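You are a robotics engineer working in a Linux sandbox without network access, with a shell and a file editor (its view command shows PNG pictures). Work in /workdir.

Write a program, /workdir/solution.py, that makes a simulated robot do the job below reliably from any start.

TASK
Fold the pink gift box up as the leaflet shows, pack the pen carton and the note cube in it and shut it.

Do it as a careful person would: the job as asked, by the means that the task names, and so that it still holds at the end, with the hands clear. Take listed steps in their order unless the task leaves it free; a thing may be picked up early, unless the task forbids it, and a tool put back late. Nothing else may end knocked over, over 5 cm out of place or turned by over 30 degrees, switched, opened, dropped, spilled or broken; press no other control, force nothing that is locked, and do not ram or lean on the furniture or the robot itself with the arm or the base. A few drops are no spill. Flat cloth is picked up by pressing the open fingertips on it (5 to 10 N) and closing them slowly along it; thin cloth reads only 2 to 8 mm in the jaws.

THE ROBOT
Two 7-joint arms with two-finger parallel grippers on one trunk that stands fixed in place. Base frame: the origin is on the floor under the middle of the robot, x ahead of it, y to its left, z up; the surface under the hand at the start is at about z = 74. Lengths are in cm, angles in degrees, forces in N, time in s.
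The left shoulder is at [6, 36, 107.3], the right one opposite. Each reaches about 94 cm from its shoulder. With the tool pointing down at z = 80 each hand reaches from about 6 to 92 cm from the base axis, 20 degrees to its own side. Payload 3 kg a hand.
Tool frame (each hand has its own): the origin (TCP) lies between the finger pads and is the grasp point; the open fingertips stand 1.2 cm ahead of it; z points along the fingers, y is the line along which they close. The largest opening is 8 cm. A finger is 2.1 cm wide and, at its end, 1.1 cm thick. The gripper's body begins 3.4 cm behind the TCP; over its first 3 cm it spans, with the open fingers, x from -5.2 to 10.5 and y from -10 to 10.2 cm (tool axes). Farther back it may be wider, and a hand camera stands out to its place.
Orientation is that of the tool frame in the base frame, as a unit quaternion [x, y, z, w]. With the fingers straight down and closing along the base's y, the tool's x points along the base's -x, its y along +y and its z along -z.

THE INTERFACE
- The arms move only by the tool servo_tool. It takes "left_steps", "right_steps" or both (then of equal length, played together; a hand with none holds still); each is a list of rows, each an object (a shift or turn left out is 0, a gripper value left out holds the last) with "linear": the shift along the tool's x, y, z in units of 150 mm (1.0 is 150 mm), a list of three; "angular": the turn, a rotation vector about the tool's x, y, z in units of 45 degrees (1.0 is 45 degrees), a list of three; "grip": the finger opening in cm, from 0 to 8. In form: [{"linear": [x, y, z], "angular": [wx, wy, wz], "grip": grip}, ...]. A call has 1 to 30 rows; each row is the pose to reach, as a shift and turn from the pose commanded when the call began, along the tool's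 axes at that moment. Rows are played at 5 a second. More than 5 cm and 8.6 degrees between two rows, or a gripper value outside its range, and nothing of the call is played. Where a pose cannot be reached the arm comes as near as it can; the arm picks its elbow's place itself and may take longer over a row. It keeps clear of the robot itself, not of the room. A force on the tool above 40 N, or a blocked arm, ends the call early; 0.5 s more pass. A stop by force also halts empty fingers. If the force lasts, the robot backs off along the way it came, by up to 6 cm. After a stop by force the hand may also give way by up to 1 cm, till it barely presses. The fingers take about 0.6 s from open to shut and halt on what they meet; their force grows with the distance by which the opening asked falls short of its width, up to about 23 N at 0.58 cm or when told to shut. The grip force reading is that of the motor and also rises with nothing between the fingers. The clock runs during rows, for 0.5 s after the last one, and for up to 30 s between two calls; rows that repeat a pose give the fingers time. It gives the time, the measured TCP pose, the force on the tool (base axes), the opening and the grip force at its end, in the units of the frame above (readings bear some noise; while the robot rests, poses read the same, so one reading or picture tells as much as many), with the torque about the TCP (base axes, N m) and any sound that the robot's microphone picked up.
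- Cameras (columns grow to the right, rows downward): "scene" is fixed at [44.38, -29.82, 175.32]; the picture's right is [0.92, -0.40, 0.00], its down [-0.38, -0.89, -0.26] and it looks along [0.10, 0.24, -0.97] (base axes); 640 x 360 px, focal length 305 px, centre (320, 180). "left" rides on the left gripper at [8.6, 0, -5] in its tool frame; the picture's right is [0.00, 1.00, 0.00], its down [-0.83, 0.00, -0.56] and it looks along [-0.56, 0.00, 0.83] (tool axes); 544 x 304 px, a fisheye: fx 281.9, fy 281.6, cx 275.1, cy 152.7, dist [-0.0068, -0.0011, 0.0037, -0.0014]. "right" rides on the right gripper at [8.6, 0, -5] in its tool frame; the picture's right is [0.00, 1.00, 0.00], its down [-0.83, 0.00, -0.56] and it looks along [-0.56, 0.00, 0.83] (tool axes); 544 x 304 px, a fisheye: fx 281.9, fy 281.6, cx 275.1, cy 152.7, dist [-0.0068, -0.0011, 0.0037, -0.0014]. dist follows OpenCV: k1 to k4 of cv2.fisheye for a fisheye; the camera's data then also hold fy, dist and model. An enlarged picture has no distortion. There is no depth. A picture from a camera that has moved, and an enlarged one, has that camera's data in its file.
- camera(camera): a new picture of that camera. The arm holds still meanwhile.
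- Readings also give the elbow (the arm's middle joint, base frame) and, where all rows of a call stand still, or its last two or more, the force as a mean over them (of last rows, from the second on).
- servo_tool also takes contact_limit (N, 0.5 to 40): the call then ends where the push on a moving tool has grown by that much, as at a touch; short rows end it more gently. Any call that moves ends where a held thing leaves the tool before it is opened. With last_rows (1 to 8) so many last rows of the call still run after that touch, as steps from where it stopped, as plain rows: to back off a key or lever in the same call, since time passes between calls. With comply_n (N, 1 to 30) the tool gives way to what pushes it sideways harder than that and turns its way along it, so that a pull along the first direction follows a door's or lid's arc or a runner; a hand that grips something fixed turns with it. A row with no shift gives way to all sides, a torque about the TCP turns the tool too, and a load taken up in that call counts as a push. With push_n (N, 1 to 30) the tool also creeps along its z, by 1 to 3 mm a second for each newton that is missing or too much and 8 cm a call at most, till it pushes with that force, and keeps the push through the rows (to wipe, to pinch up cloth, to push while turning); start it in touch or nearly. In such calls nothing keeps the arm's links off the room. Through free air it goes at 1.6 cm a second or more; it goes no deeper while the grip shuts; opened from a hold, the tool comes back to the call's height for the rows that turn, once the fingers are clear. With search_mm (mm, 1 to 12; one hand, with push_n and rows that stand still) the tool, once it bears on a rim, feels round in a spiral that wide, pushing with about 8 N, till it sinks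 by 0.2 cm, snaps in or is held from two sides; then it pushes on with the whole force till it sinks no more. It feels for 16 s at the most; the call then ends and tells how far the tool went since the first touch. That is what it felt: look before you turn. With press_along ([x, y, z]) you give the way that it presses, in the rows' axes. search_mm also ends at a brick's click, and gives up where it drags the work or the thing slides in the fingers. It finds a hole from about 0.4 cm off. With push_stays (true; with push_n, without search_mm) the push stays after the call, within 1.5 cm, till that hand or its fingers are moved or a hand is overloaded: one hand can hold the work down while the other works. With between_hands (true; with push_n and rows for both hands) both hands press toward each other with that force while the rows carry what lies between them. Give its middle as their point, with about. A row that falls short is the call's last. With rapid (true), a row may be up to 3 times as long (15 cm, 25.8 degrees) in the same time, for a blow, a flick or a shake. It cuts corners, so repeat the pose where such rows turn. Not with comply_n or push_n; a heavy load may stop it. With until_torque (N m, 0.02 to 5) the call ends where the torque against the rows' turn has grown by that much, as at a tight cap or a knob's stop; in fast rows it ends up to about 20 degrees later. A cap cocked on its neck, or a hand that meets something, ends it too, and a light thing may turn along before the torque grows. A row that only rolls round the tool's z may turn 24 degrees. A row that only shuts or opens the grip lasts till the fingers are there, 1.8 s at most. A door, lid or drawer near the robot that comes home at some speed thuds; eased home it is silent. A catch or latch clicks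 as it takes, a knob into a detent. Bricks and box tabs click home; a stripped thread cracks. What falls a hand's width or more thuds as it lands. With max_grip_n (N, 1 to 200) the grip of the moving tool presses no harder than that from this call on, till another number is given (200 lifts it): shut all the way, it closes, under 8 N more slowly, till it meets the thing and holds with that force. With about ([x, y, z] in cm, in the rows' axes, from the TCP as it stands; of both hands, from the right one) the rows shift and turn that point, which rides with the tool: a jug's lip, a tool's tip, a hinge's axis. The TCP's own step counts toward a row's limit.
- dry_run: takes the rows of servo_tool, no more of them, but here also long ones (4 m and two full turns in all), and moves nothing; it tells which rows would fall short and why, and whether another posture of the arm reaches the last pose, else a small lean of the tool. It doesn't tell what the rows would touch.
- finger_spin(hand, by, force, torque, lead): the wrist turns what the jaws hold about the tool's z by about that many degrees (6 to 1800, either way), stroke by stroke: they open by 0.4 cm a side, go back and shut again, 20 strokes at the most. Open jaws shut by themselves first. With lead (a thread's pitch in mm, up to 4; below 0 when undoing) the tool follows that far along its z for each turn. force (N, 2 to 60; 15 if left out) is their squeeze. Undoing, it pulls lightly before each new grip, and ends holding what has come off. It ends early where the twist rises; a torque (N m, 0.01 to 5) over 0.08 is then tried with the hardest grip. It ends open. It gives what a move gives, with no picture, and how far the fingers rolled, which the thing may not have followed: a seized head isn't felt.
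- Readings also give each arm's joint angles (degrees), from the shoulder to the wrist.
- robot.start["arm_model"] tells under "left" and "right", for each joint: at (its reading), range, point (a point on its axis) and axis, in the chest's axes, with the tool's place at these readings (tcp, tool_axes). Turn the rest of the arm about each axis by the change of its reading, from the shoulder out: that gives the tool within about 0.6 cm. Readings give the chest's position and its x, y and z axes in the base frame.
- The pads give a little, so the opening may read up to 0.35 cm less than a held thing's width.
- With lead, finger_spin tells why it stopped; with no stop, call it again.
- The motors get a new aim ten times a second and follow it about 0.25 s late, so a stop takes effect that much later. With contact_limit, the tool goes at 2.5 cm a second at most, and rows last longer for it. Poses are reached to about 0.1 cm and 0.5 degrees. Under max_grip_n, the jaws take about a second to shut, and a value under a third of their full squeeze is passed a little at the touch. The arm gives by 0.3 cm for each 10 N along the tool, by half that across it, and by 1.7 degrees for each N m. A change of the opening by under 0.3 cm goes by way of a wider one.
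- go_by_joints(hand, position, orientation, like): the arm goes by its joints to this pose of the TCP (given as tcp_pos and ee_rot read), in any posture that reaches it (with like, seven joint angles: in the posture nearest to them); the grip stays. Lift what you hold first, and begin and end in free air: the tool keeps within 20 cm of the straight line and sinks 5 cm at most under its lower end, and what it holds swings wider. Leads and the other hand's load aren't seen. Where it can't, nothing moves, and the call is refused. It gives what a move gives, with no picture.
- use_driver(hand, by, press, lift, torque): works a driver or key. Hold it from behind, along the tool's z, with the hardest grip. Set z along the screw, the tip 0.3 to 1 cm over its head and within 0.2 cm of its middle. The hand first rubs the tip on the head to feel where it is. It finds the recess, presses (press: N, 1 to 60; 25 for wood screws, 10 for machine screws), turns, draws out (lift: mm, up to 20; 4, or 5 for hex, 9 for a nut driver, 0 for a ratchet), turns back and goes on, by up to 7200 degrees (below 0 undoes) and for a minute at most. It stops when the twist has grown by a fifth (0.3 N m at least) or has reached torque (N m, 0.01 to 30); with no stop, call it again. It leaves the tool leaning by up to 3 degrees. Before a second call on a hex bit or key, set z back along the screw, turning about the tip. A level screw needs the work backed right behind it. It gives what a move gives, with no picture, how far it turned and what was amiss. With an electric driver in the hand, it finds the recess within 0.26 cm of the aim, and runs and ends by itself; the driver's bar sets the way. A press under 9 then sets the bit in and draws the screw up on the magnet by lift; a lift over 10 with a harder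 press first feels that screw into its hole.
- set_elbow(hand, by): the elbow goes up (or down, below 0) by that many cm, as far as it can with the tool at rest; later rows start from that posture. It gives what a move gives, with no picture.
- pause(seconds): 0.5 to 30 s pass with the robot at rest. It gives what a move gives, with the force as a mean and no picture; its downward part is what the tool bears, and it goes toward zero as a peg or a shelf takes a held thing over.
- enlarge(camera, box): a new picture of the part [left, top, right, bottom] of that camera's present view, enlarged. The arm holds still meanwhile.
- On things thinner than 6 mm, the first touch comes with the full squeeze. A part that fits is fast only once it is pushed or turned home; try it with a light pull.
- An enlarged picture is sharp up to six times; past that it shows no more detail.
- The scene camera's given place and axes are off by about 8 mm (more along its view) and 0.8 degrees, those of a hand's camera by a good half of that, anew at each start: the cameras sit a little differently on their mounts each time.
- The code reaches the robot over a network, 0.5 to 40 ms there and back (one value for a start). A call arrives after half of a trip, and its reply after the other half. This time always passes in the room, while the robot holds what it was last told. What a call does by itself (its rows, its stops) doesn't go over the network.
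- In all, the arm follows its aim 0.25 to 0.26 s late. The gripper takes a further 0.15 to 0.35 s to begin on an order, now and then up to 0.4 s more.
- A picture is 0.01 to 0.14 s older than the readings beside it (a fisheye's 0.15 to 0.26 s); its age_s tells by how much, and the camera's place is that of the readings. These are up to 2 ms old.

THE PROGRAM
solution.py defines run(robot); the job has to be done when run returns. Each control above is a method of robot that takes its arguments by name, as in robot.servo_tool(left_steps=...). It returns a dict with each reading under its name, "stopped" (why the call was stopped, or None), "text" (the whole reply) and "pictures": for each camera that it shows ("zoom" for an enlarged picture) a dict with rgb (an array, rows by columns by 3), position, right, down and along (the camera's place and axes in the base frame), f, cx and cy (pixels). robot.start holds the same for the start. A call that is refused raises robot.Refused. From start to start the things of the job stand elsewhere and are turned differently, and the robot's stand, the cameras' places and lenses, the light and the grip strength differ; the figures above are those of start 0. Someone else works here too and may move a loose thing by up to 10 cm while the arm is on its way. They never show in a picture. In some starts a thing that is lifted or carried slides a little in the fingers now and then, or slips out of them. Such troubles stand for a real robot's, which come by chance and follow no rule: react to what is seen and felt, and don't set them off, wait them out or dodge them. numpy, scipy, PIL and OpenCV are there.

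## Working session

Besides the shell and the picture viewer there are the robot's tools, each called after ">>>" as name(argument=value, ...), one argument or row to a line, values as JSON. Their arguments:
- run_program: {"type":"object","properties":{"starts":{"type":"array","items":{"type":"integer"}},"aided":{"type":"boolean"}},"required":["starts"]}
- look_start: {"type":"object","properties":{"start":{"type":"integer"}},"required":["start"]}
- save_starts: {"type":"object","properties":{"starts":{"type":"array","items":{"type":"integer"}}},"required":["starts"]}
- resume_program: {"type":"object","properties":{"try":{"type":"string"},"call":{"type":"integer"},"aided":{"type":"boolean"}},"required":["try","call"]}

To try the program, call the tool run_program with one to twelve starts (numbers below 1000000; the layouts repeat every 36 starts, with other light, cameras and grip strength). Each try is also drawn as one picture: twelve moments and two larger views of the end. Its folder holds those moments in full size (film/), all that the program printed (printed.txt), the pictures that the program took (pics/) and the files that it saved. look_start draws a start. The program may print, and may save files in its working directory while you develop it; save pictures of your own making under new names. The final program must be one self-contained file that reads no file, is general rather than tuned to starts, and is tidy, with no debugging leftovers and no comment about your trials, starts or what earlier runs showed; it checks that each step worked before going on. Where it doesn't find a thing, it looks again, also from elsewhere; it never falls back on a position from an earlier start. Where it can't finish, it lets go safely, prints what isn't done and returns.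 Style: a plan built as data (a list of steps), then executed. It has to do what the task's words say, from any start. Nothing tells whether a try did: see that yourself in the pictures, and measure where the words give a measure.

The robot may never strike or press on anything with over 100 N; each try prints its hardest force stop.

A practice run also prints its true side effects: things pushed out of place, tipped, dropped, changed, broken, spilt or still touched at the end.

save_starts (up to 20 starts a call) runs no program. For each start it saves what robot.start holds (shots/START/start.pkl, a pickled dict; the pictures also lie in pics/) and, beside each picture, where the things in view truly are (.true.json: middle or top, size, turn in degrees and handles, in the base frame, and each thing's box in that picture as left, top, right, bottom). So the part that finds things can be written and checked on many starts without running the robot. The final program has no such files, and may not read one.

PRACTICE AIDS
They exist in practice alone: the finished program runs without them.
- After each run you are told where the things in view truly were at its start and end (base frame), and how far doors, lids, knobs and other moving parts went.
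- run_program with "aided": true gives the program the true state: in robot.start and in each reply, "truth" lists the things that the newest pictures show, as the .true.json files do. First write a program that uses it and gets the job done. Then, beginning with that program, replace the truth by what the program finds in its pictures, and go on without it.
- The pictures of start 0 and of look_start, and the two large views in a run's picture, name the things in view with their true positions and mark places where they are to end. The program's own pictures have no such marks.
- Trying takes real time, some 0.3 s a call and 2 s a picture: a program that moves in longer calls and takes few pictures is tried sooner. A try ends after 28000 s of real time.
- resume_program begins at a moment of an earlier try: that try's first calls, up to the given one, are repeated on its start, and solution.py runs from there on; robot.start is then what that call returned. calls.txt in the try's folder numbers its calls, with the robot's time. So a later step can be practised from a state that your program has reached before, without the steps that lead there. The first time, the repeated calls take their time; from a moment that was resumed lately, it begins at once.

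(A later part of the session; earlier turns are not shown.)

>>> run_program(
  starts=[78,86,23,88,89,90,91,92],
  aided=true,
)

```text
start 78: the program ran to its end; ended at 938 s after 422 calls; force stops 1, the hardest at 40 N; side effects: none; picture: runs/101_start78/film.png
truly, at the start (base frame, cm): pink gift box middle [59.6, 8.4, 74.1], turned -146.0 degrees; pen carton middle [57.2, 38.4, 74.8], turned -153.0 degrees; pink gift box inside top [59.8, 8.1, 74.3], turned -146.0 degrees; note cube middle [48.2, -17.0, 75.2], turned -139.0 degrees; pink gift box right lid wing middle [60.4, -11.9, 74.1], turned to 0.0 degrees (shut 90.0, open 0.0); pink gift box tuck flap middle [73.8, -12.5, 74.1], turned to -0.0 degrees (shut 90.0, open 0.0); pink gift box lid middle [69.2, -5.8, 74.1], turned to -0.0 degrees (shut 90.0, open 0.0); pink gift box right back ear middle [54.4, -5.4, 74.1], turned to 0.0 degrees (shut 90.0, open 0.0); pink gift box back wall middle [64.4, 1.3, 74.1], turned to -0.0 degrees (shut 90.0, open 0.0); pink gift box left lid wing middle [78.1, 0.1, 74.1], turned to 0.0 degrees (shut 90.0, open 0.0); pink gift box front wall middle [54.7, 15.6, 74.1], turned to 0.0 degrees (shut 90.0, open 0.0); header sign middle [58.5, -47.5, 78.8], turned 0.0 degrees; pink gift box left front ear middle [64.8, 22.3, 74.1], turned to -0.0 degrees (shut 90.0, open 0.0); pink gift box right outer wall middle [49.1, 1.3, 74.1], turned to -0.0 degrees (shut 90.0, open 0.0); pink gift box right wall top middle [46.6, -0.4, 74.1], turned to 0.0 degrees (shut 90.0, open 0.0); pink gift box right inner wall middle [44.1, -2.1, 74.1], turned to 0.0 degrees (shut 90.0, open 0.0)
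truly, at the end (base frame, cm): pink gift box right wall top middle [54.4, -5.4, 79.7], turned to 80.7 degrees (shut 90.0, open 0.0); pink gift box left wall top middle [54.7, 13.6, 79.7], turned to 80.9 degrees (shut 90.0, open 0.0); pink gift box right outer wall middle [54.4, -5.7, 76.9], turned to 89.6 degrees (shut 90.0, open 0.0); pink gift box left outer wall middle [54.7, 14.0, 76.9], turned to 89.6 degrees (shut 90.0, open 0.0); pink gift box right inner wall middle [54.4, -5.0, 77.1], turned to 98.4 degrees (shut 90.0, open 0.0); pink gift box right lid wing middle [54.4, -4.4, 77.4], turned to 95.5 degrees (shut 90.0, open 0.0); pink gift box left inner wall middle [54.7, 13.3, 77.1], turned to 98.3 degrees (shut 90.0, open 0.0); header sign middle [58.5, -47.5, 78.8], turned 0.0 degrees; pink gift box lid middle [54.6, 4.1, 79.4], turned to 90.9 degrees (shut 90.0, open 0.0); pink gift box front wall middle [48.6, 4.2, 76.9], turned to 89.1 degrees (shut 90.0, open 0.0); sign holder middle [58.5, -47.5, 75.0], turned -90.0 degrees; pink gift box back wall middle [60.4, 4.0, 76.9], turned to 91.4 degrees (shut 90.0, open 0.0); square bagged notepad middle [56.5, -59.0, 79.6], turned -90.0 degrees; small bagged notepad middle [48.5, -59.0, 78.4], turned -90.0 degrees; small bagged notepad middle [52.5, -59.0, 78.4], turned -90.0 degrees; square bagged notepad middle [60.5, -59.0, 79.6], turned -90.0 degrees
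truly, parts that move: pink gift box right lid wing turns from 90 (shut) to 0 (open) degrees: 0 at the start, -1.5 to 172 on the way, 95.5 at the end; pink gift box tuck flap turns from 90 (shut) to 0 (open) degrees: -0 at the start, -0 to 109.3 on the way, 88.6 at the end; pink gift box lid turns from 90 (shut) to 0 (open) degrees: -0 at the start, -70.3 to 90.9 on the way, 90.9 at the end; pink gift box right back ear turns from 90 (shut) to 0 (open) degrees: 0 at the start, -4.2 to 140.6 on the way, 89.5 at the end; pink gift box back wall turns from 90 (shut) to 0 (open) degrees: -0 at the start, -0 to 137.4 on the way, 91.4 at the end; pink gift box left lid wing turns from 90 (shut) to 0 (open) degrees: 0 at the start, 0 to 172 on the way, 101 at the end; pink gift box front wall turns from 90 (shut) to 0 (open) degrees: 0 at the start, -0.1 to 142 on the way, 89.1 at the end; pink gift box left front ear turns from 90 (shut) to 0 (open) degrees: -0 at the start, -12 to 111.9 on the way, 89.5 at the end

start 86: the program ran to its end; ended at 786 s after 354 calls; force stops 0; side effects: none; picture: runs/101_start86/film.png
truly, at the start (base frame, cm): pink gift box middle [47.5, 0.1, 74.1], turned -84.0 degrees; pen carton middle [59.0, 25.3, 74.8], turned 1.0 degrees; pink gift box inside top [47.9, 0.1, 74.3], turned -84.0 degrees; note cube middle [49.9, -31.0, 75.2], turned 36.0 degrees; pink gift box left back ear middle [54.8, 12.9, 74.1], turned to 0.0 degrees (shut 90.0, open 0.0); pink gift box left lid wing middle [63.7, 12.4, 74.1], turned to 0.0 degrees (shut 90.0, open 0.0); pink gift box left inner wall middle [45.7, 18.7, 74.1], turned to 0.0 degrees (shut 90.0, open 0.0); pink gift box left wall top middle [46.0, 15.7, 74.1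], turned to 0.0 degrees (shut 90.0, open 0.0); pink gift box left outer wall middle [46.3, 12.6, 74.1], turned to -0.0 degrees (shut 90.0, open 0.0); pink gift box lid middle [64.6, 1.7, 74.1], turned to -0.0 degrees (shut 90.0, open 0.0); pink gift box back wall middle [56.2, 0.9, 74.1], turned to -0.0 degrees (shut 90.0, open 0.0); pink gift box right inner wall middle [49.4, -18.6, 74.1], turned to 0.0 degrees (shut 90.0, open 0.0); pink gift box tuck flap middle [72.7, 2.5, 74.1], turned to -0.0 degrees (shut 90.0, open 0.0); pink gift box right back ear middle [57.2, -11.1, 74.1], turned to 0.0 degrees (shut 90.0, open 0.0); pink gift box left front ear middle [37.9, 11.3, 74.1], turned to -0.0 degrees (shut 90.0, open 0.0); pink gift box right wall top middle [49.1, -15.6, 74.1], turned to 0.0 degrees (shut 90.0, open 0.0)
truly, at the end (base frame, cm): pink gift box right wall top middle [49.5, -9.8, 79.7], turned to 81.1 degrees (shut 90.0, open 0.0); pink gift box left wall top middle [49.7, 9.2, 79.7], turned to 80.1 degrees (shut 90.0, open 0.0); pink gift box right outer wall middle [49.5, -10.2, 76.9], turned to 89.6 degrees (shut 90.0, open 0.0); pink gift box left outer wall middle [49.7, 9.5, 76.9], turned to 89.6 degrees (shut 90.0, open 0.0); pink gift box right inner wall middle [49.5, -9.5, 77.1], turned to 98.1 degrees (shut 90.0, open 0.0); pink gift box right lid wing middle [49.5, -8.8, 77.4], turned to 95.4 degrees (shut 90.0, open 0.0); pink gift box left inner wall middle [49.7, 8.8, 77.1], turned to 99.0 degrees (shut 90.0, open 0.0); pink gift box lid middle [49.6, -0.3, 79.4], turned to 90.9 degrees (shut 90.0, open 0.0); pink gift box front wall middle [43.7, -0.3, 76.9], turned to 89.1 degrees (shut 90.0, open 0.0); pink gift box back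 wall middle [55.4, -0.4, 76.9], turned to 91.4 degrees (shut 90.0, open 0.0); header sign middle [53.5, -57.5, 78.8], turned 0.0 degrees; sign holder middle [53.5, -57.5, 75.0], turned -90.0 degrees; hook ticket middle [65.6, 55.0, 77.0], turned -90.0 degrees; crayon box middle [54.1, 63.5, 79.7], turned -84.0 degrees; hook ticket middle [69.2, 55.0, 77.0], turned -90.0 degrees; ticket holder middle [69.1, 55.0, 74.9], turned -90.0 degrees
truly, parts that move: pink gift box left back ear turns from 90 (shut) to 0 (open) degrees: 0 at the start, -1.2 to 110.3 on the way, 89.5 at the end; pink gift box left lid wing turns from 90 (shut) to 0 (open) degrees: 0 at the start, 0 to 172 on the way, 94.4 at the end; pink gift box left inner wall turns from 90 (shut) to 0 (open) degrees: 0 at the start, 0 to 110.7 on the way, 99 at the end; pink gift box left wall top turns from 90 (shut) to 0 (open) degrees: 0 at the start, 0 to 97.5 on the way, 80.1 at the end; pink gift box left outer wall turns from 90 (shut) to 0 (open) degrees: -0 at the start, -0 to 90.2 on the way, 89.6 at the end; pink gift box lid turns from 90 (shut) to 0 (open) degrees: -0 at the start, -70.1 to 90.9 on the way, 90.9 at the end; pink gift box back wall turns from 90 (shut) to 0 (open) degrees: -0 at the start, -0 to 137.9 on the way, 91.4 at the end; pink gift box right inner wall turns from 90 (shut) to 0 (open) degrees: 0 at the start, 0 to 110 on the way, 98.1 at the end

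start 23: the program ran to its end; ended at 725 s after 334 calls; force stops 0; side effects: none; picture: runs/101_start23/film.png
truly, at the start (base frame, cm): pink gift box middle [50.6, -5.6, 74.1], turned -134.0 degrees; pen carton middle [64.1, 22.5, 74.8], turned -65.0 degrees; pink gift box inside top [50.9, -5.8, 74.3], turned -134.0 degrees; note cube middle [48.8, -41.4, 75.2], turned -161.0 degrees; pink gift box right back ear middle [48.2, -20.2, 74.1], turned to 0.0 degrees (shut 90.0, open 0.0); pink gift box left front ear middle [52.9, 9.1, 74.1], turned to -0.0 degrees (shut 90.0, open 0.0); pink gift box right inner wall middle [37.5, -18.9, 74.1], turned to 0.0 degrees (shut 90.0, open 0.0); pink gift box right lid wing middle [55.5, -25.3, 74.1], turned to 0.0 degrees (shut 90.0, open 0.0); pink gift box right wall top middle [39.6, -16.8, 74.1], turned to 0.0 degrees (shut 90.0, open 0.0); pink gift box right outer wall middle [41.8, -14.6, 74.1], turned to -0.0 degrees (shut 90.0, open 0.0); pink gift box left wall top middle [61.5, 5.7, 74.1], turned to 0.0 degrees (shut 90.0, open 0.0); pink gift box left outer wall middle [59.4, 3.5, 74.1], turned to -0.0 degrees (shut 90.0, open 0.0); pink gift box left inner wall middle [63.7, 7.8, 74.1], turned to 0.0 degrees (shut 90.0, open 0.0); pink gift box front wall middle [44.4, 0.5, 74.1], turned to 0.0 degrees (shut 90.0, open 0.0); pink gift box back wall middle [56.8, -11.6, 74.1], turned to -0.0 degrees (shut 90.0, open 0.0); pink gift box lid middle [62.9, -17.5, 74.1], turned to -0.0 degrees (shut 90.0, open 0.0)
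truly, at the end (base frame, cm): pink gift box right wall top middle [54.4, -10.0, 79.7], turned to 80.6 degrees (shut 90.0, open 0.0); pink gift box left wall top middle [54.1, 9.0, 79.7], turned to 81.1 degrees (shut 90.0, open 0.0); pink gift box right outer wall middle [54.4, -10.4, 76.9], turned to 89.6 degrees (shut 90.0, open 0.0); pink gift box left outer wall middle [54.1, 9.3, 76.9], turned to 89.6 degrees (shut 90.0, open 0.0); pink gift box right inner wall middle [54.4, -9.7, 77.1], turned to 98.6 degrees (shut 90.0, open 0.0); pink gift box left inner wall middle [54.1, 8.6, 77.1], turned to 98.0 degrees (shut 90.0, open 0.0); pink gift box right lid wing middle [54.4, -9.0, 77.4], turned to 96.5 degrees (shut 90.0, open 0.0); pink gift box lid middle [54.3, -0.5, 79.4], turned to 90.9 degrees (shut 90.0, open 0.0); pink gift box front wall middle [48.3, -0.6, 76.9], turned to 89.0 degrees (shut 90.0, open 0.0); hook ticket middle [65.6, 50.0, 77.0], turned -90.0 degrees; pink gift box back wall middle [60.1, -0.4, 76.9], turned to 91.4 degrees (shut 90.0, open 0.0); hook ticket middle [69.2, 50.0, 77.0], turned -90.0 degrees; crayon box middle [54.1, 58.5, 79.7], turned -84.0 degrees; ticket holder middle [69.1, 50.0, 74.9], turned -90.0 degrees; hook ticket middle [72.8, 50.0, 77.0], turned -90.0 degrees; header sign middle [53.5, -62.5, 78.8], turned 0.0 degrees
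truly, parts that move: pink gift box right back ear turns from 90 (shut) to 0 (open) degrees: 0 at the start, -4 to 139.1 on the way, 89.5 at the end; pink gift box left front ear turns from 90 (shut) to 0 (open) degrees: -0 at the start, -5.8 to 112 on the way, 89.5 at the end; pink gift box right inner wall turns from 90 (shut) to 0 (open) degrees: 0 at the start, 0 to 109.4 on the way, 98.6 at the end; pink gift box right lid wing turns from 90 (shut) to 0 (open) degrees: 0 at the start, 0 to 172 on the way, 96.5 at the end; pink gift box right wall top turns from 90 (shut) to 0 (open) degrees: 0 at the start, -0.3 to 99.3 on the way, 80.6 at the end; pink gift box right outer wall turns from 90 (shut) to 0 (open) degrees: -0 at the start, -0 to 90.4 on the way, 89.6 at the end; pink gift box left wall top turns from 90 (shut) to 0 (open) degrees: 0 at the start, -0.1 to 98.5 on the way, 81.1 at the end; pink gift box left outer wall turns from 90 (shut) to 0 (open) degrees: -0 at the start, -0 to 89.8 on the way, 89.6 at the end

start 88: the program ran to its end; ended at 752 s after 350 calls; force stops 0; side effects: none; picture: runs/101_start88/film.png
truly, at the start (base frame, cm): pink gift box middle [42.7, 9.3, 74.1], turned -73.0 degrees; pen carton middle [42.4, 43.0, 74.8], turned -42.0 degrees; pink gift box inside top [43.1, 9.4, 74.3], turned -73.0 degrees; note cube middle [43.3, -17.3, 75.2], turned 49.0 degrees; pink gift box right inner wall middle [48.1, -8.6, 74.1], turned to 0.0 degrees (shut 90.0, open 0.0); pink gift box right wall top middle [47.3, -5.7, 74.1], turned to 0.0 degrees (shut 90.0, open 0.0); pink gift box right outer wall middle [46.4, -2.8, 74.1], turned to -0.0 degrees (shut 90.0, open 0.0); pink gift box right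 front ear middle [38.1, -4.8, 74.1], turned to -0.0 degrees (shut 90.0, open 0.0); pink gift box right back ear middle [54.4, 0.2, 74.1], turned to 0.0 degrees (shut 90.0, open 0.0); pink gift box right lid wing middle [62.4, 4.0, 74.1], turned to 0.0 degrees (shut 90.0, open 0.0); pink gift box front wall middle [34.4, 6.7, 74.1], turned to 0.0 degrees (shut 90.0, open 0.0); pink gift box back wall middle [51.0, 11.8, 74.1], turned to -0.0 degrees (shut 90.0, open 0.0); pink gift box left back ear middle [47.3, 23.3, 74.1], turned to 0.0 degrees (shut 90.0, open 0.0); pink gift box left inner wall middle [37.3, 27.2, 74.1], turned to 0.0 degrees (shut 90.0, open 0.0); pink gift box left lid wing middle [56.1, 24.5, 74.1], turned to 0.0 degrees (shut 90.0, open 0.0); pink gift box left wall top middle [38.1, 24.3, 74.1], turned to 0.0 degrees (shut 90.0, open 0.0)
truly, at the end (base frame, cm): pink gift box left wall top middle [49.2, 14.0, 79.7], turned to 80.7 degrees (shut 90.0, open 0.0); pink gift box right wall top middle [49.0, -5.0, 79.7], turned to 80.6 degrees (shut 90.0, open 0.0); pink gift box left outer wall middle [49.2, 14.3, 76.9], turned to 89.6 degrees (shut 90.0, open 0.0); pink gift box right outer wall middle [49.0, -5.4, 76.9], turned to 89.6 degrees (shut 90.0, open 0.0); pink gift box left inner wall middle [49.2, 13.6, 77.1], turned to 98.4 degrees (shut 90.0, open 0.0); pink gift box right inner wall middle [49.0, -4.7, 77.1], turned to 98.6 degrees (shut 90.0, open 0.0); pink gift box right lid wing middle [49.2, -4.1, 77.4], turned to 94.6 degrees (shut 90.0, open 0.0); header sign middle [48.5, -47.5, 78.8], turned 0.0 degrees; pink gift box lid middle [49.3, 4.5, 79.4], turned to 92.5 degrees (shut 90.0, open 0.0); pink gift box front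 wall middle [43.2, 4.5, 76.9], turned to 90.8 degrees (shut 90.0, open 0.0); pink gift box tuck flap middle [43.5, 4.5, 76.8], turned to 86.9 degrees (shut 90.0, open 0.0); sign holder middle [48.5, -47.5, 75.0], turned -90.0 degrees; pink gift box back wall middle [55.0, 4.4, 76.9], turned to 89.8 degrees (shut 90.0, open 0.0); square bagged notepad middle [46.5, -59.0, 79.6], turned -90.0 degrees; square bagged notepad middle [50.5, -59.0, 79.6], turned -90.0 degrees; small bagged notepad middle [42.5, -59.0, 78.4], turned -90.0 degrees
truly, parts that move: pink gift box right inner wall turns from 90 (shut) to 0 (open) degrees: 0 at the start, 0 to 107.6 on the way, 98.6 at the end; pink gift box right wall top turns from 90 (shut) to 0 (open) degrees: 0 at the start, -0.3 to 99.2 on the way, 80.6 at the end; pink gift box right outer wall turns from 90 (shut) to 0 (open) degrees: -0 at the start, -0 to 90.4 on the way, 89.6 at the end; pink gift box right front ear turns from 90 (shut) to 0 (open) degrees: -0 at the start, -7.6 to 141.2 on the way, 89.5 at the end; pink gift box right back ear turns from 90 (shut) to 0 (open) degrees: 0 at the start, -3.8 to 136.7 on the way, 89.5 at the end; pink gift box right lid wing turns from 90 (shut) to 0 (open) degrees: 0 at the start, 0 to 172 on the way, 94.6 at the end; pink gift box front wall turns from 90 (shut) to 0 (open) degrees: 0 at the start, 0 to 139.9 on the way, 90.8 at the end; pink gift box back wall turns from 90 (shut) to 0 (open) degrees: -0 at the start, -0 to 137.1 on the way, 89.8 at the end

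start 89: the program ran to its end; ended at 458 s after 220 calls; force stops 0; side effects: desk set flap is still touched; desk set left roll is still touched; desk set left inner is still touched; picture: runs/101_start89/film.png
truly, at the start (base frame, cm): pink gift box middle [62.7, -2.8, 74.1], turned 164.0 degrees; pen carton middle [55.7, 24.0, 74.8], turned 29.0 degrees; pink gift box inside top [62.6, -3.2, 74.3], turned 164.0 degrees; note cube middle [62.8, -35.4, 75.2], turned -176.0 degrees; pink gift box right front ear middle [53.5, 8.8, 74.1], turned to -0.0 degrees (shut 90.0, open 0.0); pink gift box right inner wall middle [44.7, 2.5, 74.1], turned to -0.0 degrees (shut 90.0, open 0.0); pink gift box right wall top middle [47.7, 1.6, 74.1], turned to -0.0 degrees (shut 90.0, open 0.0); pink gift box right outer wall middle [50.6, 0.8, 74.1], turned to -0.0 degrees (shut 90.0, open 0.0); pink gift box tuck flap middle [55.5, -27.0, 74.1], turned to -0.0 degrees (shut 90.0, open 0.0); pink gift box front wall middle [65.1, 5.5, 74.1], turned to 0.0 degrees (shut 90.0, open 0.0); pink gift box left lid wing middle [68.1, -22.4, 74.1], turned to 0.0 degrees (shut 90.0, open 0.0); pink gift box lid middle [57.8, -19.2, 74.1], turned to -0.0 degrees (shut 90.0, open 0.0); pink gift box back wall middle [60.2, -11.1, 74.1], turned to -0.0 degrees (shut 90.0, open 0.0); pink gift box left back ear middle [71.9, -14.4, 74.1], turned to 0.0 degrees (shut 90.0, open 0.0); pink gift box right lid wing middle [47.5, -16.3, 74.1], turned to 0.0 degrees (shut 90.0, open 0.0); header sign middle [63.5, -52.5, 78.8], turned 0.0 degrees
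truly, at the end (base frame, cm): pink gift box middle [55.2, 0.2, 74.1], turned -91.0 degrees; pen carton middle [53.8, 38.3, 74.8], turned 0.0 degrees; pink gift box inside top [55.6, 0.2, 74.3], turned -91.0 degrees; pink gift box left outer wall middle [55.3, 10.1, 76.9], turned to 88.4 degrees (shut 90.0, open 0.0); pink gift box left inner wall middle [55.3, 8.6, 77.4], turned to 91.6 degrees (shut 90.0, open 0.0); pink gift box left front ear middle [51.7, 9.8, 77.1], turned to 89.2 degrees (shut 90.0, open 0.0); pink gift box left wall top middle [55.3, 9.8, 79.8], turned to 69.5 degrees (shut 90.0, open 0.0); pink gift box left back ear middle [58.6, 9.7, 76.7], turned to 89.5 degrees (shut 90.0, open 0.0); pink gift box tuck flap middle [59.5, 0.1, 93.4], turned to 1.3 degrees (shut 90.0, open 0.0); pink gift box front wall middle [49.0, 0.3, 76.9], turned to 83.4 degrees (shut 90.0, open 0.0); pink gift box right lid wing middle [60.2, -10.6, 85.5], turned to 0.1 degrees (shut 90.0, open 0.0); pink gift box left lid wing middle [60.5, 10.8, 85.5], turned to 0.3 degrees (shut 90.0, open 0.0); pink gift box back wall middle [61.1, 0.1, 76.9], turned to 91.2 degrees (shut 90.0, open 0.0); pink gift box lid middle [60.4, 0.1, 85.4], turned to 4.8 degrees (shut 90.0, open 0.0); pink gift box right back ear middle [60.9, -12.0, 76.8], turned to -1.0 degrees (shut 90.0, open 0.0); pink gift box right front ear middle [48.8, -11.8, 76.7], turned to -1.0 degrees (shut 90.0, open 0.0)
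truly, parts that move: pink gift box right front ear turns from 90 (shut) to 0 (open) degrees: -0 at the start, -3.9 to -0 on the way, -1 at the end; pink gift box right inner wall turns from 90 (shut) to 0 (open) degrees: -0 at the start, -0.2 to 0.4 on the way, 0.3 at the end; pink gift box right wall top turns from 90 (shut) to 0 (open) degrees: -0 at the start, -0.4 to 0.1 on the way, -0.4 at the end; pink gift box right outer wall turns from 90 (shut) to 0 (open) degrees: -0 at the start, -0 to 0.4 on the way, 0.4 at the end; pink gift box tuck flap turns from 90 (shut) to 0 (open) degrees: -0 at the start, -0 to 2.6 on the way, 1.3 at the end; pink gift box front wall turns from 90 (shut) to 0 (open) degrees: 0 at the start, 0 to 137.4 on the way, 83.4 at the end; pink gift box left lid wing turns from 90 (shut) to 0 (open) degrees: 0 at the start, 0 to 1.2 on the way, 0.3 at the end; pink gift box lid turns from 90 (shut) to 0 (open) degrees: -0 at the start, -0.2 to 15.5 on the way, 4.8 at the end
FAILED lock the left side the tabs do not click home

start 90: the program ran to its end; ended at 11 s after 10 calls; force stops 0; side effects: none; picture: runs/101_start90/film.png
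truly, at the start (base frame, cm): pink gift box middle [57.4, 25.2, 74.1], turned -55.0 degrees; pen carton middle [60.7, 53.0, 74.8], turned -96.0 degrees; pink gift box inside top [57.7, 25.4, 74.3], turned -55.0 degrees; note cube middle [49.6, -3.5, 75.2], turned -78.0 degrees; pink gift box right front ear middle [57.4, 10.4, 74.1], turned to -0.0 degrees (shut 90.0, open 0.0); pink gift box left inner wall middle [46.5, 40.5, 74.1], turned to 0.0 degrees (shut 90.0, open 0.0); pink gift box left wall top middle [48.3, 38.0, 74.1], turned to 0.0 degrees (shut 90.0, open 0.0); pink gift box right inner wall middle [68.2, 10.0, 74.1], turned to 0.0 degrees (shut 90.0, open 0.0); pink gift box right wall top middle [66.5, 12.4, 74.1], turned to 0.0 degrees (shut 90.0, open 0.0); pink gift box right outer wall middle [64.7, 15.0, 74.1], turned to -0.0 degrees (shut 90.0, open 0.0); pink gift box left outer wall middle [50.1, 35.5, 74.1], turned to -0.0 degrees (shut 90.0, open 0.0); pink gift box left front ear middle [43.4, 30.1, 74.1], turned to -0.0 degrees (shut 90.0, open 0.0); pink gift box left back ear middle [57.3, 40.0, 74.1], turned to 0.0 degrees (shut 90.0, open 0.0); pink gift box front wall middle [50.3, 20.2, 74.1], turned to 0.0 degrees (shut 90.0, open 0.0); pink gift box right back ear middle [71.3, 20.3, 74.1], turned to 0.0 degrees (shut 90.0, open 0.0); pink gift box left lid wing middle [65.2, 44.0, 74.1], turned to 0.0 degrees (shut 90.0, open 0.0)
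truly, at the end (base frame, cm): pink gift box middle [57.4, 25.2, 74.1], turned -55.0 degrees; pen carton middle [60.7, 53.0, 74.8], turned -96.0 degrees; pink gift box inside top [57.7, 25.4, 74.3], turned -55.0 degrees; note cube middle [49.6, -3.5, 75.2], turned -78.0 degrees; pink gift box back wall middle [64.4, 30.2, 74.1], turned to -0.0 degrees (shut 90.0, open 0.0); pink gift box left back ear middle [57.3, 40.0, 74.1], turned to 0.0 degrees (shut 90.0, open 0.0); pink gift box left outer wall middle [50.1, 35.5, 74.1], turned to -0.0 degrees (shut 90.0, open 0.0); pink gift box right front ear middle [57.4, 10.4, 74.1], turned to -0.0 degrees (shut 90.0, open 0.0); pink gift box left wall top middle [48.3, 38.0, 74.1], turned to 0.0 degrees (shut 90.0, open 0.0); pink gift box front wall middle [50.3, 20.2, 74.1], turned to 0.0 degrees (shut 90.0, open 0.0); pink gift box lid middle [71.3, 35.2, 74.1], turned to -0.0 degrees (shut 90.0, open 0.0); pink gift box right inner wall middle [68.2, 10.0, 74.1], turned to 0.0 degrees (shut 90.0, open 0.0); pink gift box left front ear middle [43.4, 30.1, 74.1], turned to -0.0 degrees (shut 90.0, open 0.0); pink gift box left lid wing middle [65.2, 44.0, 74.1], turned to 0.0 degrees (shut 90.0, open 0.0); pink gift box left inner wall middle [46.5, 40.5, 74.1], turned to 0.0 degrees (shut 90.0, open 0.0); pink gift box right wall top middle [66.5, 12.4, 74.1], turned to 0.0 degrees (shut 90.0, open 0.0)
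truly, parts that move: pink gift box right front ear turns from 90 (shut) to 0 (open) degrees: -0 at the start, -0 to -0 on the way, -0 at the end; pink gift box left inner wall turns from 90 (shut) to 0 (open) degrees: 0 at the start, 0 to 0 on the way, 0 at the end; pink gift box left wall top turns from 90 (shut) to 0 (open) degrees: 0 at the start, 0 to 0 on the way, 0 at the end; pink gift box right inner wall turns from 90 (shut) to 0 (open) degrees: 0 at the start, 0 to 0 on the way, 0 at the end; pink gift box right wall top turns from 90 (shut) to 0 (open) degrees: 0 at the start, 0 to 0 on the way, 0 at the end; pink gift box right outer wall turns from 90 (shut) to 0 (open) degrees: -0 at the start, -0 to -0 on the way, -0 at the end; pink gift box left outer wall turns from 90 (shut) to 0 (open) degrees: -0 at the start, -0 to -0 on the way, -0 at the end; pink gift box left front ear turns from 90 (shut) to 0 (open) degrees: -0 at the start, -0 to -0 on the way, -0 at the end
FAILED set the pen carton aside there is no room for the pen carton

start 91: the program ran to its end; ended at 731 s after 345 calls; force stops 0; side effects: none; picture: runs/101_start91/film.png
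truly, at the start (base frame, cm): pink gift box middle [53.7, -4.8, 74.1], turned -109.0 degrees; pen carton middle [49.2, 26.0, 74.8], turned 59.0 degrees; pink gift box inside top [54.0, -5.0, 74.3], turned -109.0 degrees; note cube middle [58.3, -35.9, 75.2], turned -77.0 degrees; pink gift box right back ear middle [57.9, -19.0, 74.1], turned to 0.0 degrees (shut 90.0, open 0.0); pink gift box right lid wing middle [66.6, -20.5, 74.1], turned to 0.0 degrees (shut 90.0, open 0.0); pink gift box right inner wall middle [47.7, -22.6, 74.1], turned to 0.0 degrees (shut 90.0, open 0.0); pink gift box right wall top middle [48.6, -19.7, 74.1], turned to 0.0 degrees (shut 90.0, open 0.0); pink gift box right outer wall middle [49.6, -16.8, 74.1], turned to -0.0 degrees (shut 90.0, open 0.0); pink gift box back wall middle [61.9, -7.6, 74.1], turned to -0.0 degrees (shut 90.0, open 0.0); pink gift box lid middle [69.9, -10.3, 74.1], turned to -0.0 degrees (shut 90.0, open 0.0); pink gift box left front ear middle [49.5, 9.3, 74.1], turned to -0.0 degrees (shut 90.0, open 0.0); pink gift box left outer wall middle [57.7, 7.1, 74.1], turned to -0.0 degrees (shut 90.0, open 0.0); pink gift box left wall top middle [58.7, 10.0, 74.1], turned to 0.0 degrees (shut 90.0, open 0.0); pink gift box right front ear middle [41.7, -13.6, 74.1], turned to -0.0 degrees (shut 90.0, open 0.0); pink gift box left inner wall middle [59.7, 12.9, 74.1], turned to 0.0 degrees (shut 90.0, open 0.0)
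truly, at the end (base frame, cm): pink gift box left wall top middle [54.4, 9.6, 79.7], turned to 81.1 degrees (shut 90.0, open 0.0); pink gift box right wall top middle [54.6, -9.4, 79.7], turned to 80.4 degrees (shut 90.0, open 0.0); pink gift box left outer wall middle [54.4, 9.9, 76.9], turned to 89.6 degrees (shut 90.0, open 0.0); pink gift box right outer wall middle [54.6, -9.8, 76.9], turned to 89.6 degrees (shut 90.0, open 0.0); pink gift box left inner wall middle [54.4, 9.2, 77.1], turned to 98.0 degrees (shut 90.0, open 0.0); pink gift box right inner wall middle [54.6, -9.1, 77.1], turned to 98.8 degrees (shut 90.0, open 0.0); pink gift box right lid wing middle [54.6, -8.5, 77.4], turned to 93.8 degrees (shut 90.0, open 0.0); pink gift box lid middle [54.5, 0.1, 79.4], turned to 90.9 degrees (shut 90.0, open 0.0); pink gift box front wall middle [48.6, 0.0, 76.9], turned to 89.1 degrees (shut 90.0, open 0.0); pink gift box back wall middle [60.3, 0.1, 76.9], turned to 91.4 degrees (shut 90.0, open 0.0); hook ticket middle [70.6, 50.0, 77.0], turned -90.0 degrees; crayon box middle [59.1, 58.5, 79.7], turned -84.0 degrees; hook ticket middle [74.2, 50.0, 77.0], turned -90.0 degrees; ticket holder middle [74.1, 50.0, 74.9], turned -90.0 degrees; header sign middle [58.5, -62.5, 78.8], turned 0.0 degrees; hook ticket middle [77.8, 50.0, 77.0], turned -90.0 degrees
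truly, parts that move: pink gift box right back ear turns from 90 (shut) to 0 (open) degrees: 0 at the start, -3.6 to 133.5 on the way, 89.5 at the end; pink gift box right lid wing turns from 90 (shut) to 0 (open) degrees: 0 at the start, 0 to 172 on the way, 93.8 at the end; pink gift box right inner wall turns from 90 (shut) to 0 (open) degrees: 0 at the start, 0 to 111.5 on the way, 98.8 at the end; pink gift box right wall top turns from 90 (shut) to 0 (open) degrees: 0 at the start, -0.2 to 99.1 on the way, 80.4 at the end; pink gift box right outer wall turns from 90 (shut) to 0 (open) degrees: -0 at the start, -0 to 90.4 on the way, 89.6 at the end; pink gift box back wall turns from 90 (shut) to 0 (open) degrees: -0 at the start, -0 to 136.9 on the way, 91.4 at the end; pink gift box lid turns from 90 (shut) to 0 (open) degrees: -0 at the start, -70.8 to 90.9 on the way, 90.9 at the end; pink gift box left front ear turns from 90 (shut) to 0 (open) degrees: -0 at the start, -5.8 to 112.7 on the way, 89.5 at the end

start 92: the program ran to its end; ended at 769 s after 363 calls; force stops 0; side effects: none; picture: runs/101_start92/film.png
truly, at the start (base frame, cm): pink gift box middle [61.5, 7.6, 74.1], turned -70.0 degrees; pen carton middle [76.9, 33.0, 74.8], turned 163.0 degrees; pink gift box inside top [61.8, 7.7, 74.3], turned -70.0 degrees; note cube middle [57.3, -21.7, 75.2], turned -116.0 degrees; pink gift box right inner wall middle [68.0, -10.0, 74.1], turned to 0.0 degrees (shut 90.0, open 0.0); pink gift box right wall top middle [66.9, -7.2, 74.1], turned to 0.0 degrees (shut 90.0, open 0.0); pink gift box left inner wall middle [54.9, 25.1, 74.1], turned to 0.0 degrees (shut 90.0, open 0.0); pink gift box right front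 ear middle [57.7, -6.8, 74.1], turned to -0.0 degrees (shut 90.0, open 0.0); pink gift box left wall top middle [56.0, 22.3, 74.1], turned to 0.0 degrees (shut 90.0, open 0.0); pink gift box right outer wall middle [65.9, -4.3, 74.1], turned to -0.0 degrees (shut 90.0, open 0.0); pink gift box left outer wall middle [57.1, 19.4, 74.1], turned to -0.0 degrees (shut 90.0, open 0.0); pink gift box left back ear middle [65.2, 21.9, 74.1], turned to 0.0 degrees (shut 90.0, open 0.0); header sign middle [68.5, -52.5, 78.8], turned 0.0 degrees; pink gift box left front ear middle [49.3, 15.9, 74.1], turned to -0.0 degrees (shut 90.0, open 0.0); pink gift box right back ear middle [73.7, -0.8, 74.1], turned to 0.0 degrees (shut 90.0, open 0.0); sign holder middle [68.5, -52.5, 75.0], turned -90.0 degrees
truly, at the end (base frame, cm): pink gift box right wall top middle [56.3, -9.7, 79.7], turned to 80.1 degrees (shut 90.0, open 0.0); pink gift box left wall top middle [56.0, 9.3, 79.7], turned to 83.6 degrees (shut 90.0, open 0.0); pink gift box right outer wall middle [56.3, -10.1, 76.9], turned to 89.6 degrees (shut 90.0, open 0.0); pink gift box left outer wall middle [56.0, 9.6, 76.9], turned to 89.5 degrees (shut 90.0, open 0.0); pink gift box right inner wall middle [56.3, -9.4, 77.1], turned to 99.0 degrees (shut 90.0, open 0.0); pink gift box right lid wing middle [56.2, -8.7, 77.4], turned to 95.2 degrees (shut 90.0, open 0.0); pink gift box left inner wall middle [56.0, 8.9, 77.0], turned to 95.6 degrees (shut 90.0, open 0.0); pink gift box lid middle [56.2, -0.2, 79.4], turned to 91.0 degrees (shut 90.0, open 0.0); pink gift box front wall middle [50.2, -0.3, 76.9], turned to 89.1 degrees (shut 90.0, open 0.0); pink gift box back wall middle [62.0, -0.1, 76.9],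 turned to 91.3 degrees (shut 90.0, open 0.0); header sign middle [68.5, -52.5, 78.8], turned 0.0 degrees; sign holder middle [68.5, -52.5, 75.0], turned -90.0 degrees; small bagged notepad middle [58.5, -64.0, 78.4], turned -90.0 degrees; small bagged notepad middle [62.5, -64.0, 78.4], turned -90.0 degrees; square bagged notepad middle [66.5, -64.0, 79.6], turned -90.0 degrees
truly, parts that move: pink gift box right inner wall turns from 90 (shut) to 0 (open) degrees: 0 at the start, 0 to 110.4 on the way, 99 at the end; pink gift box right wall top turns from 90 (shut) to 0 (open) degrees: 0 at the start, -0.3 to 99.3 on the way, 80.1 at the end; pink gift box left inner wall turns from 90 (shut) to 0 (open) degrees: 0 at the start, 0 to 109.6 on the way, 95.6 at the end; pink gift box right front ear turns from 90 (shut) to 0 (open) degrees: -0 at the start, -7.8 to 142.6 on the way, 89.5 at the end; pink gift box left wall top turns from 90 (shut) to 0 (open) degrees: 0 at the start, 0 to 98.9 on the way, 83.6 at the end; pink gift box right outer wall turns from 90 (shut) to 0 (open) degrees: -0 at the start, -0 to 90.4 on the way, 89.6 at the end; pink gift box left outer wall turns from 90 (shut) to 0 (open) degrees: -0 at the start, -0 to 90.3 on the way, 89.5 at the end; pink gift box left back ear turns from 90 (shut) to 0 (open) degrees: 0 at the start, -1.1 to 106.3 on the way, 89.5 at the end
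```

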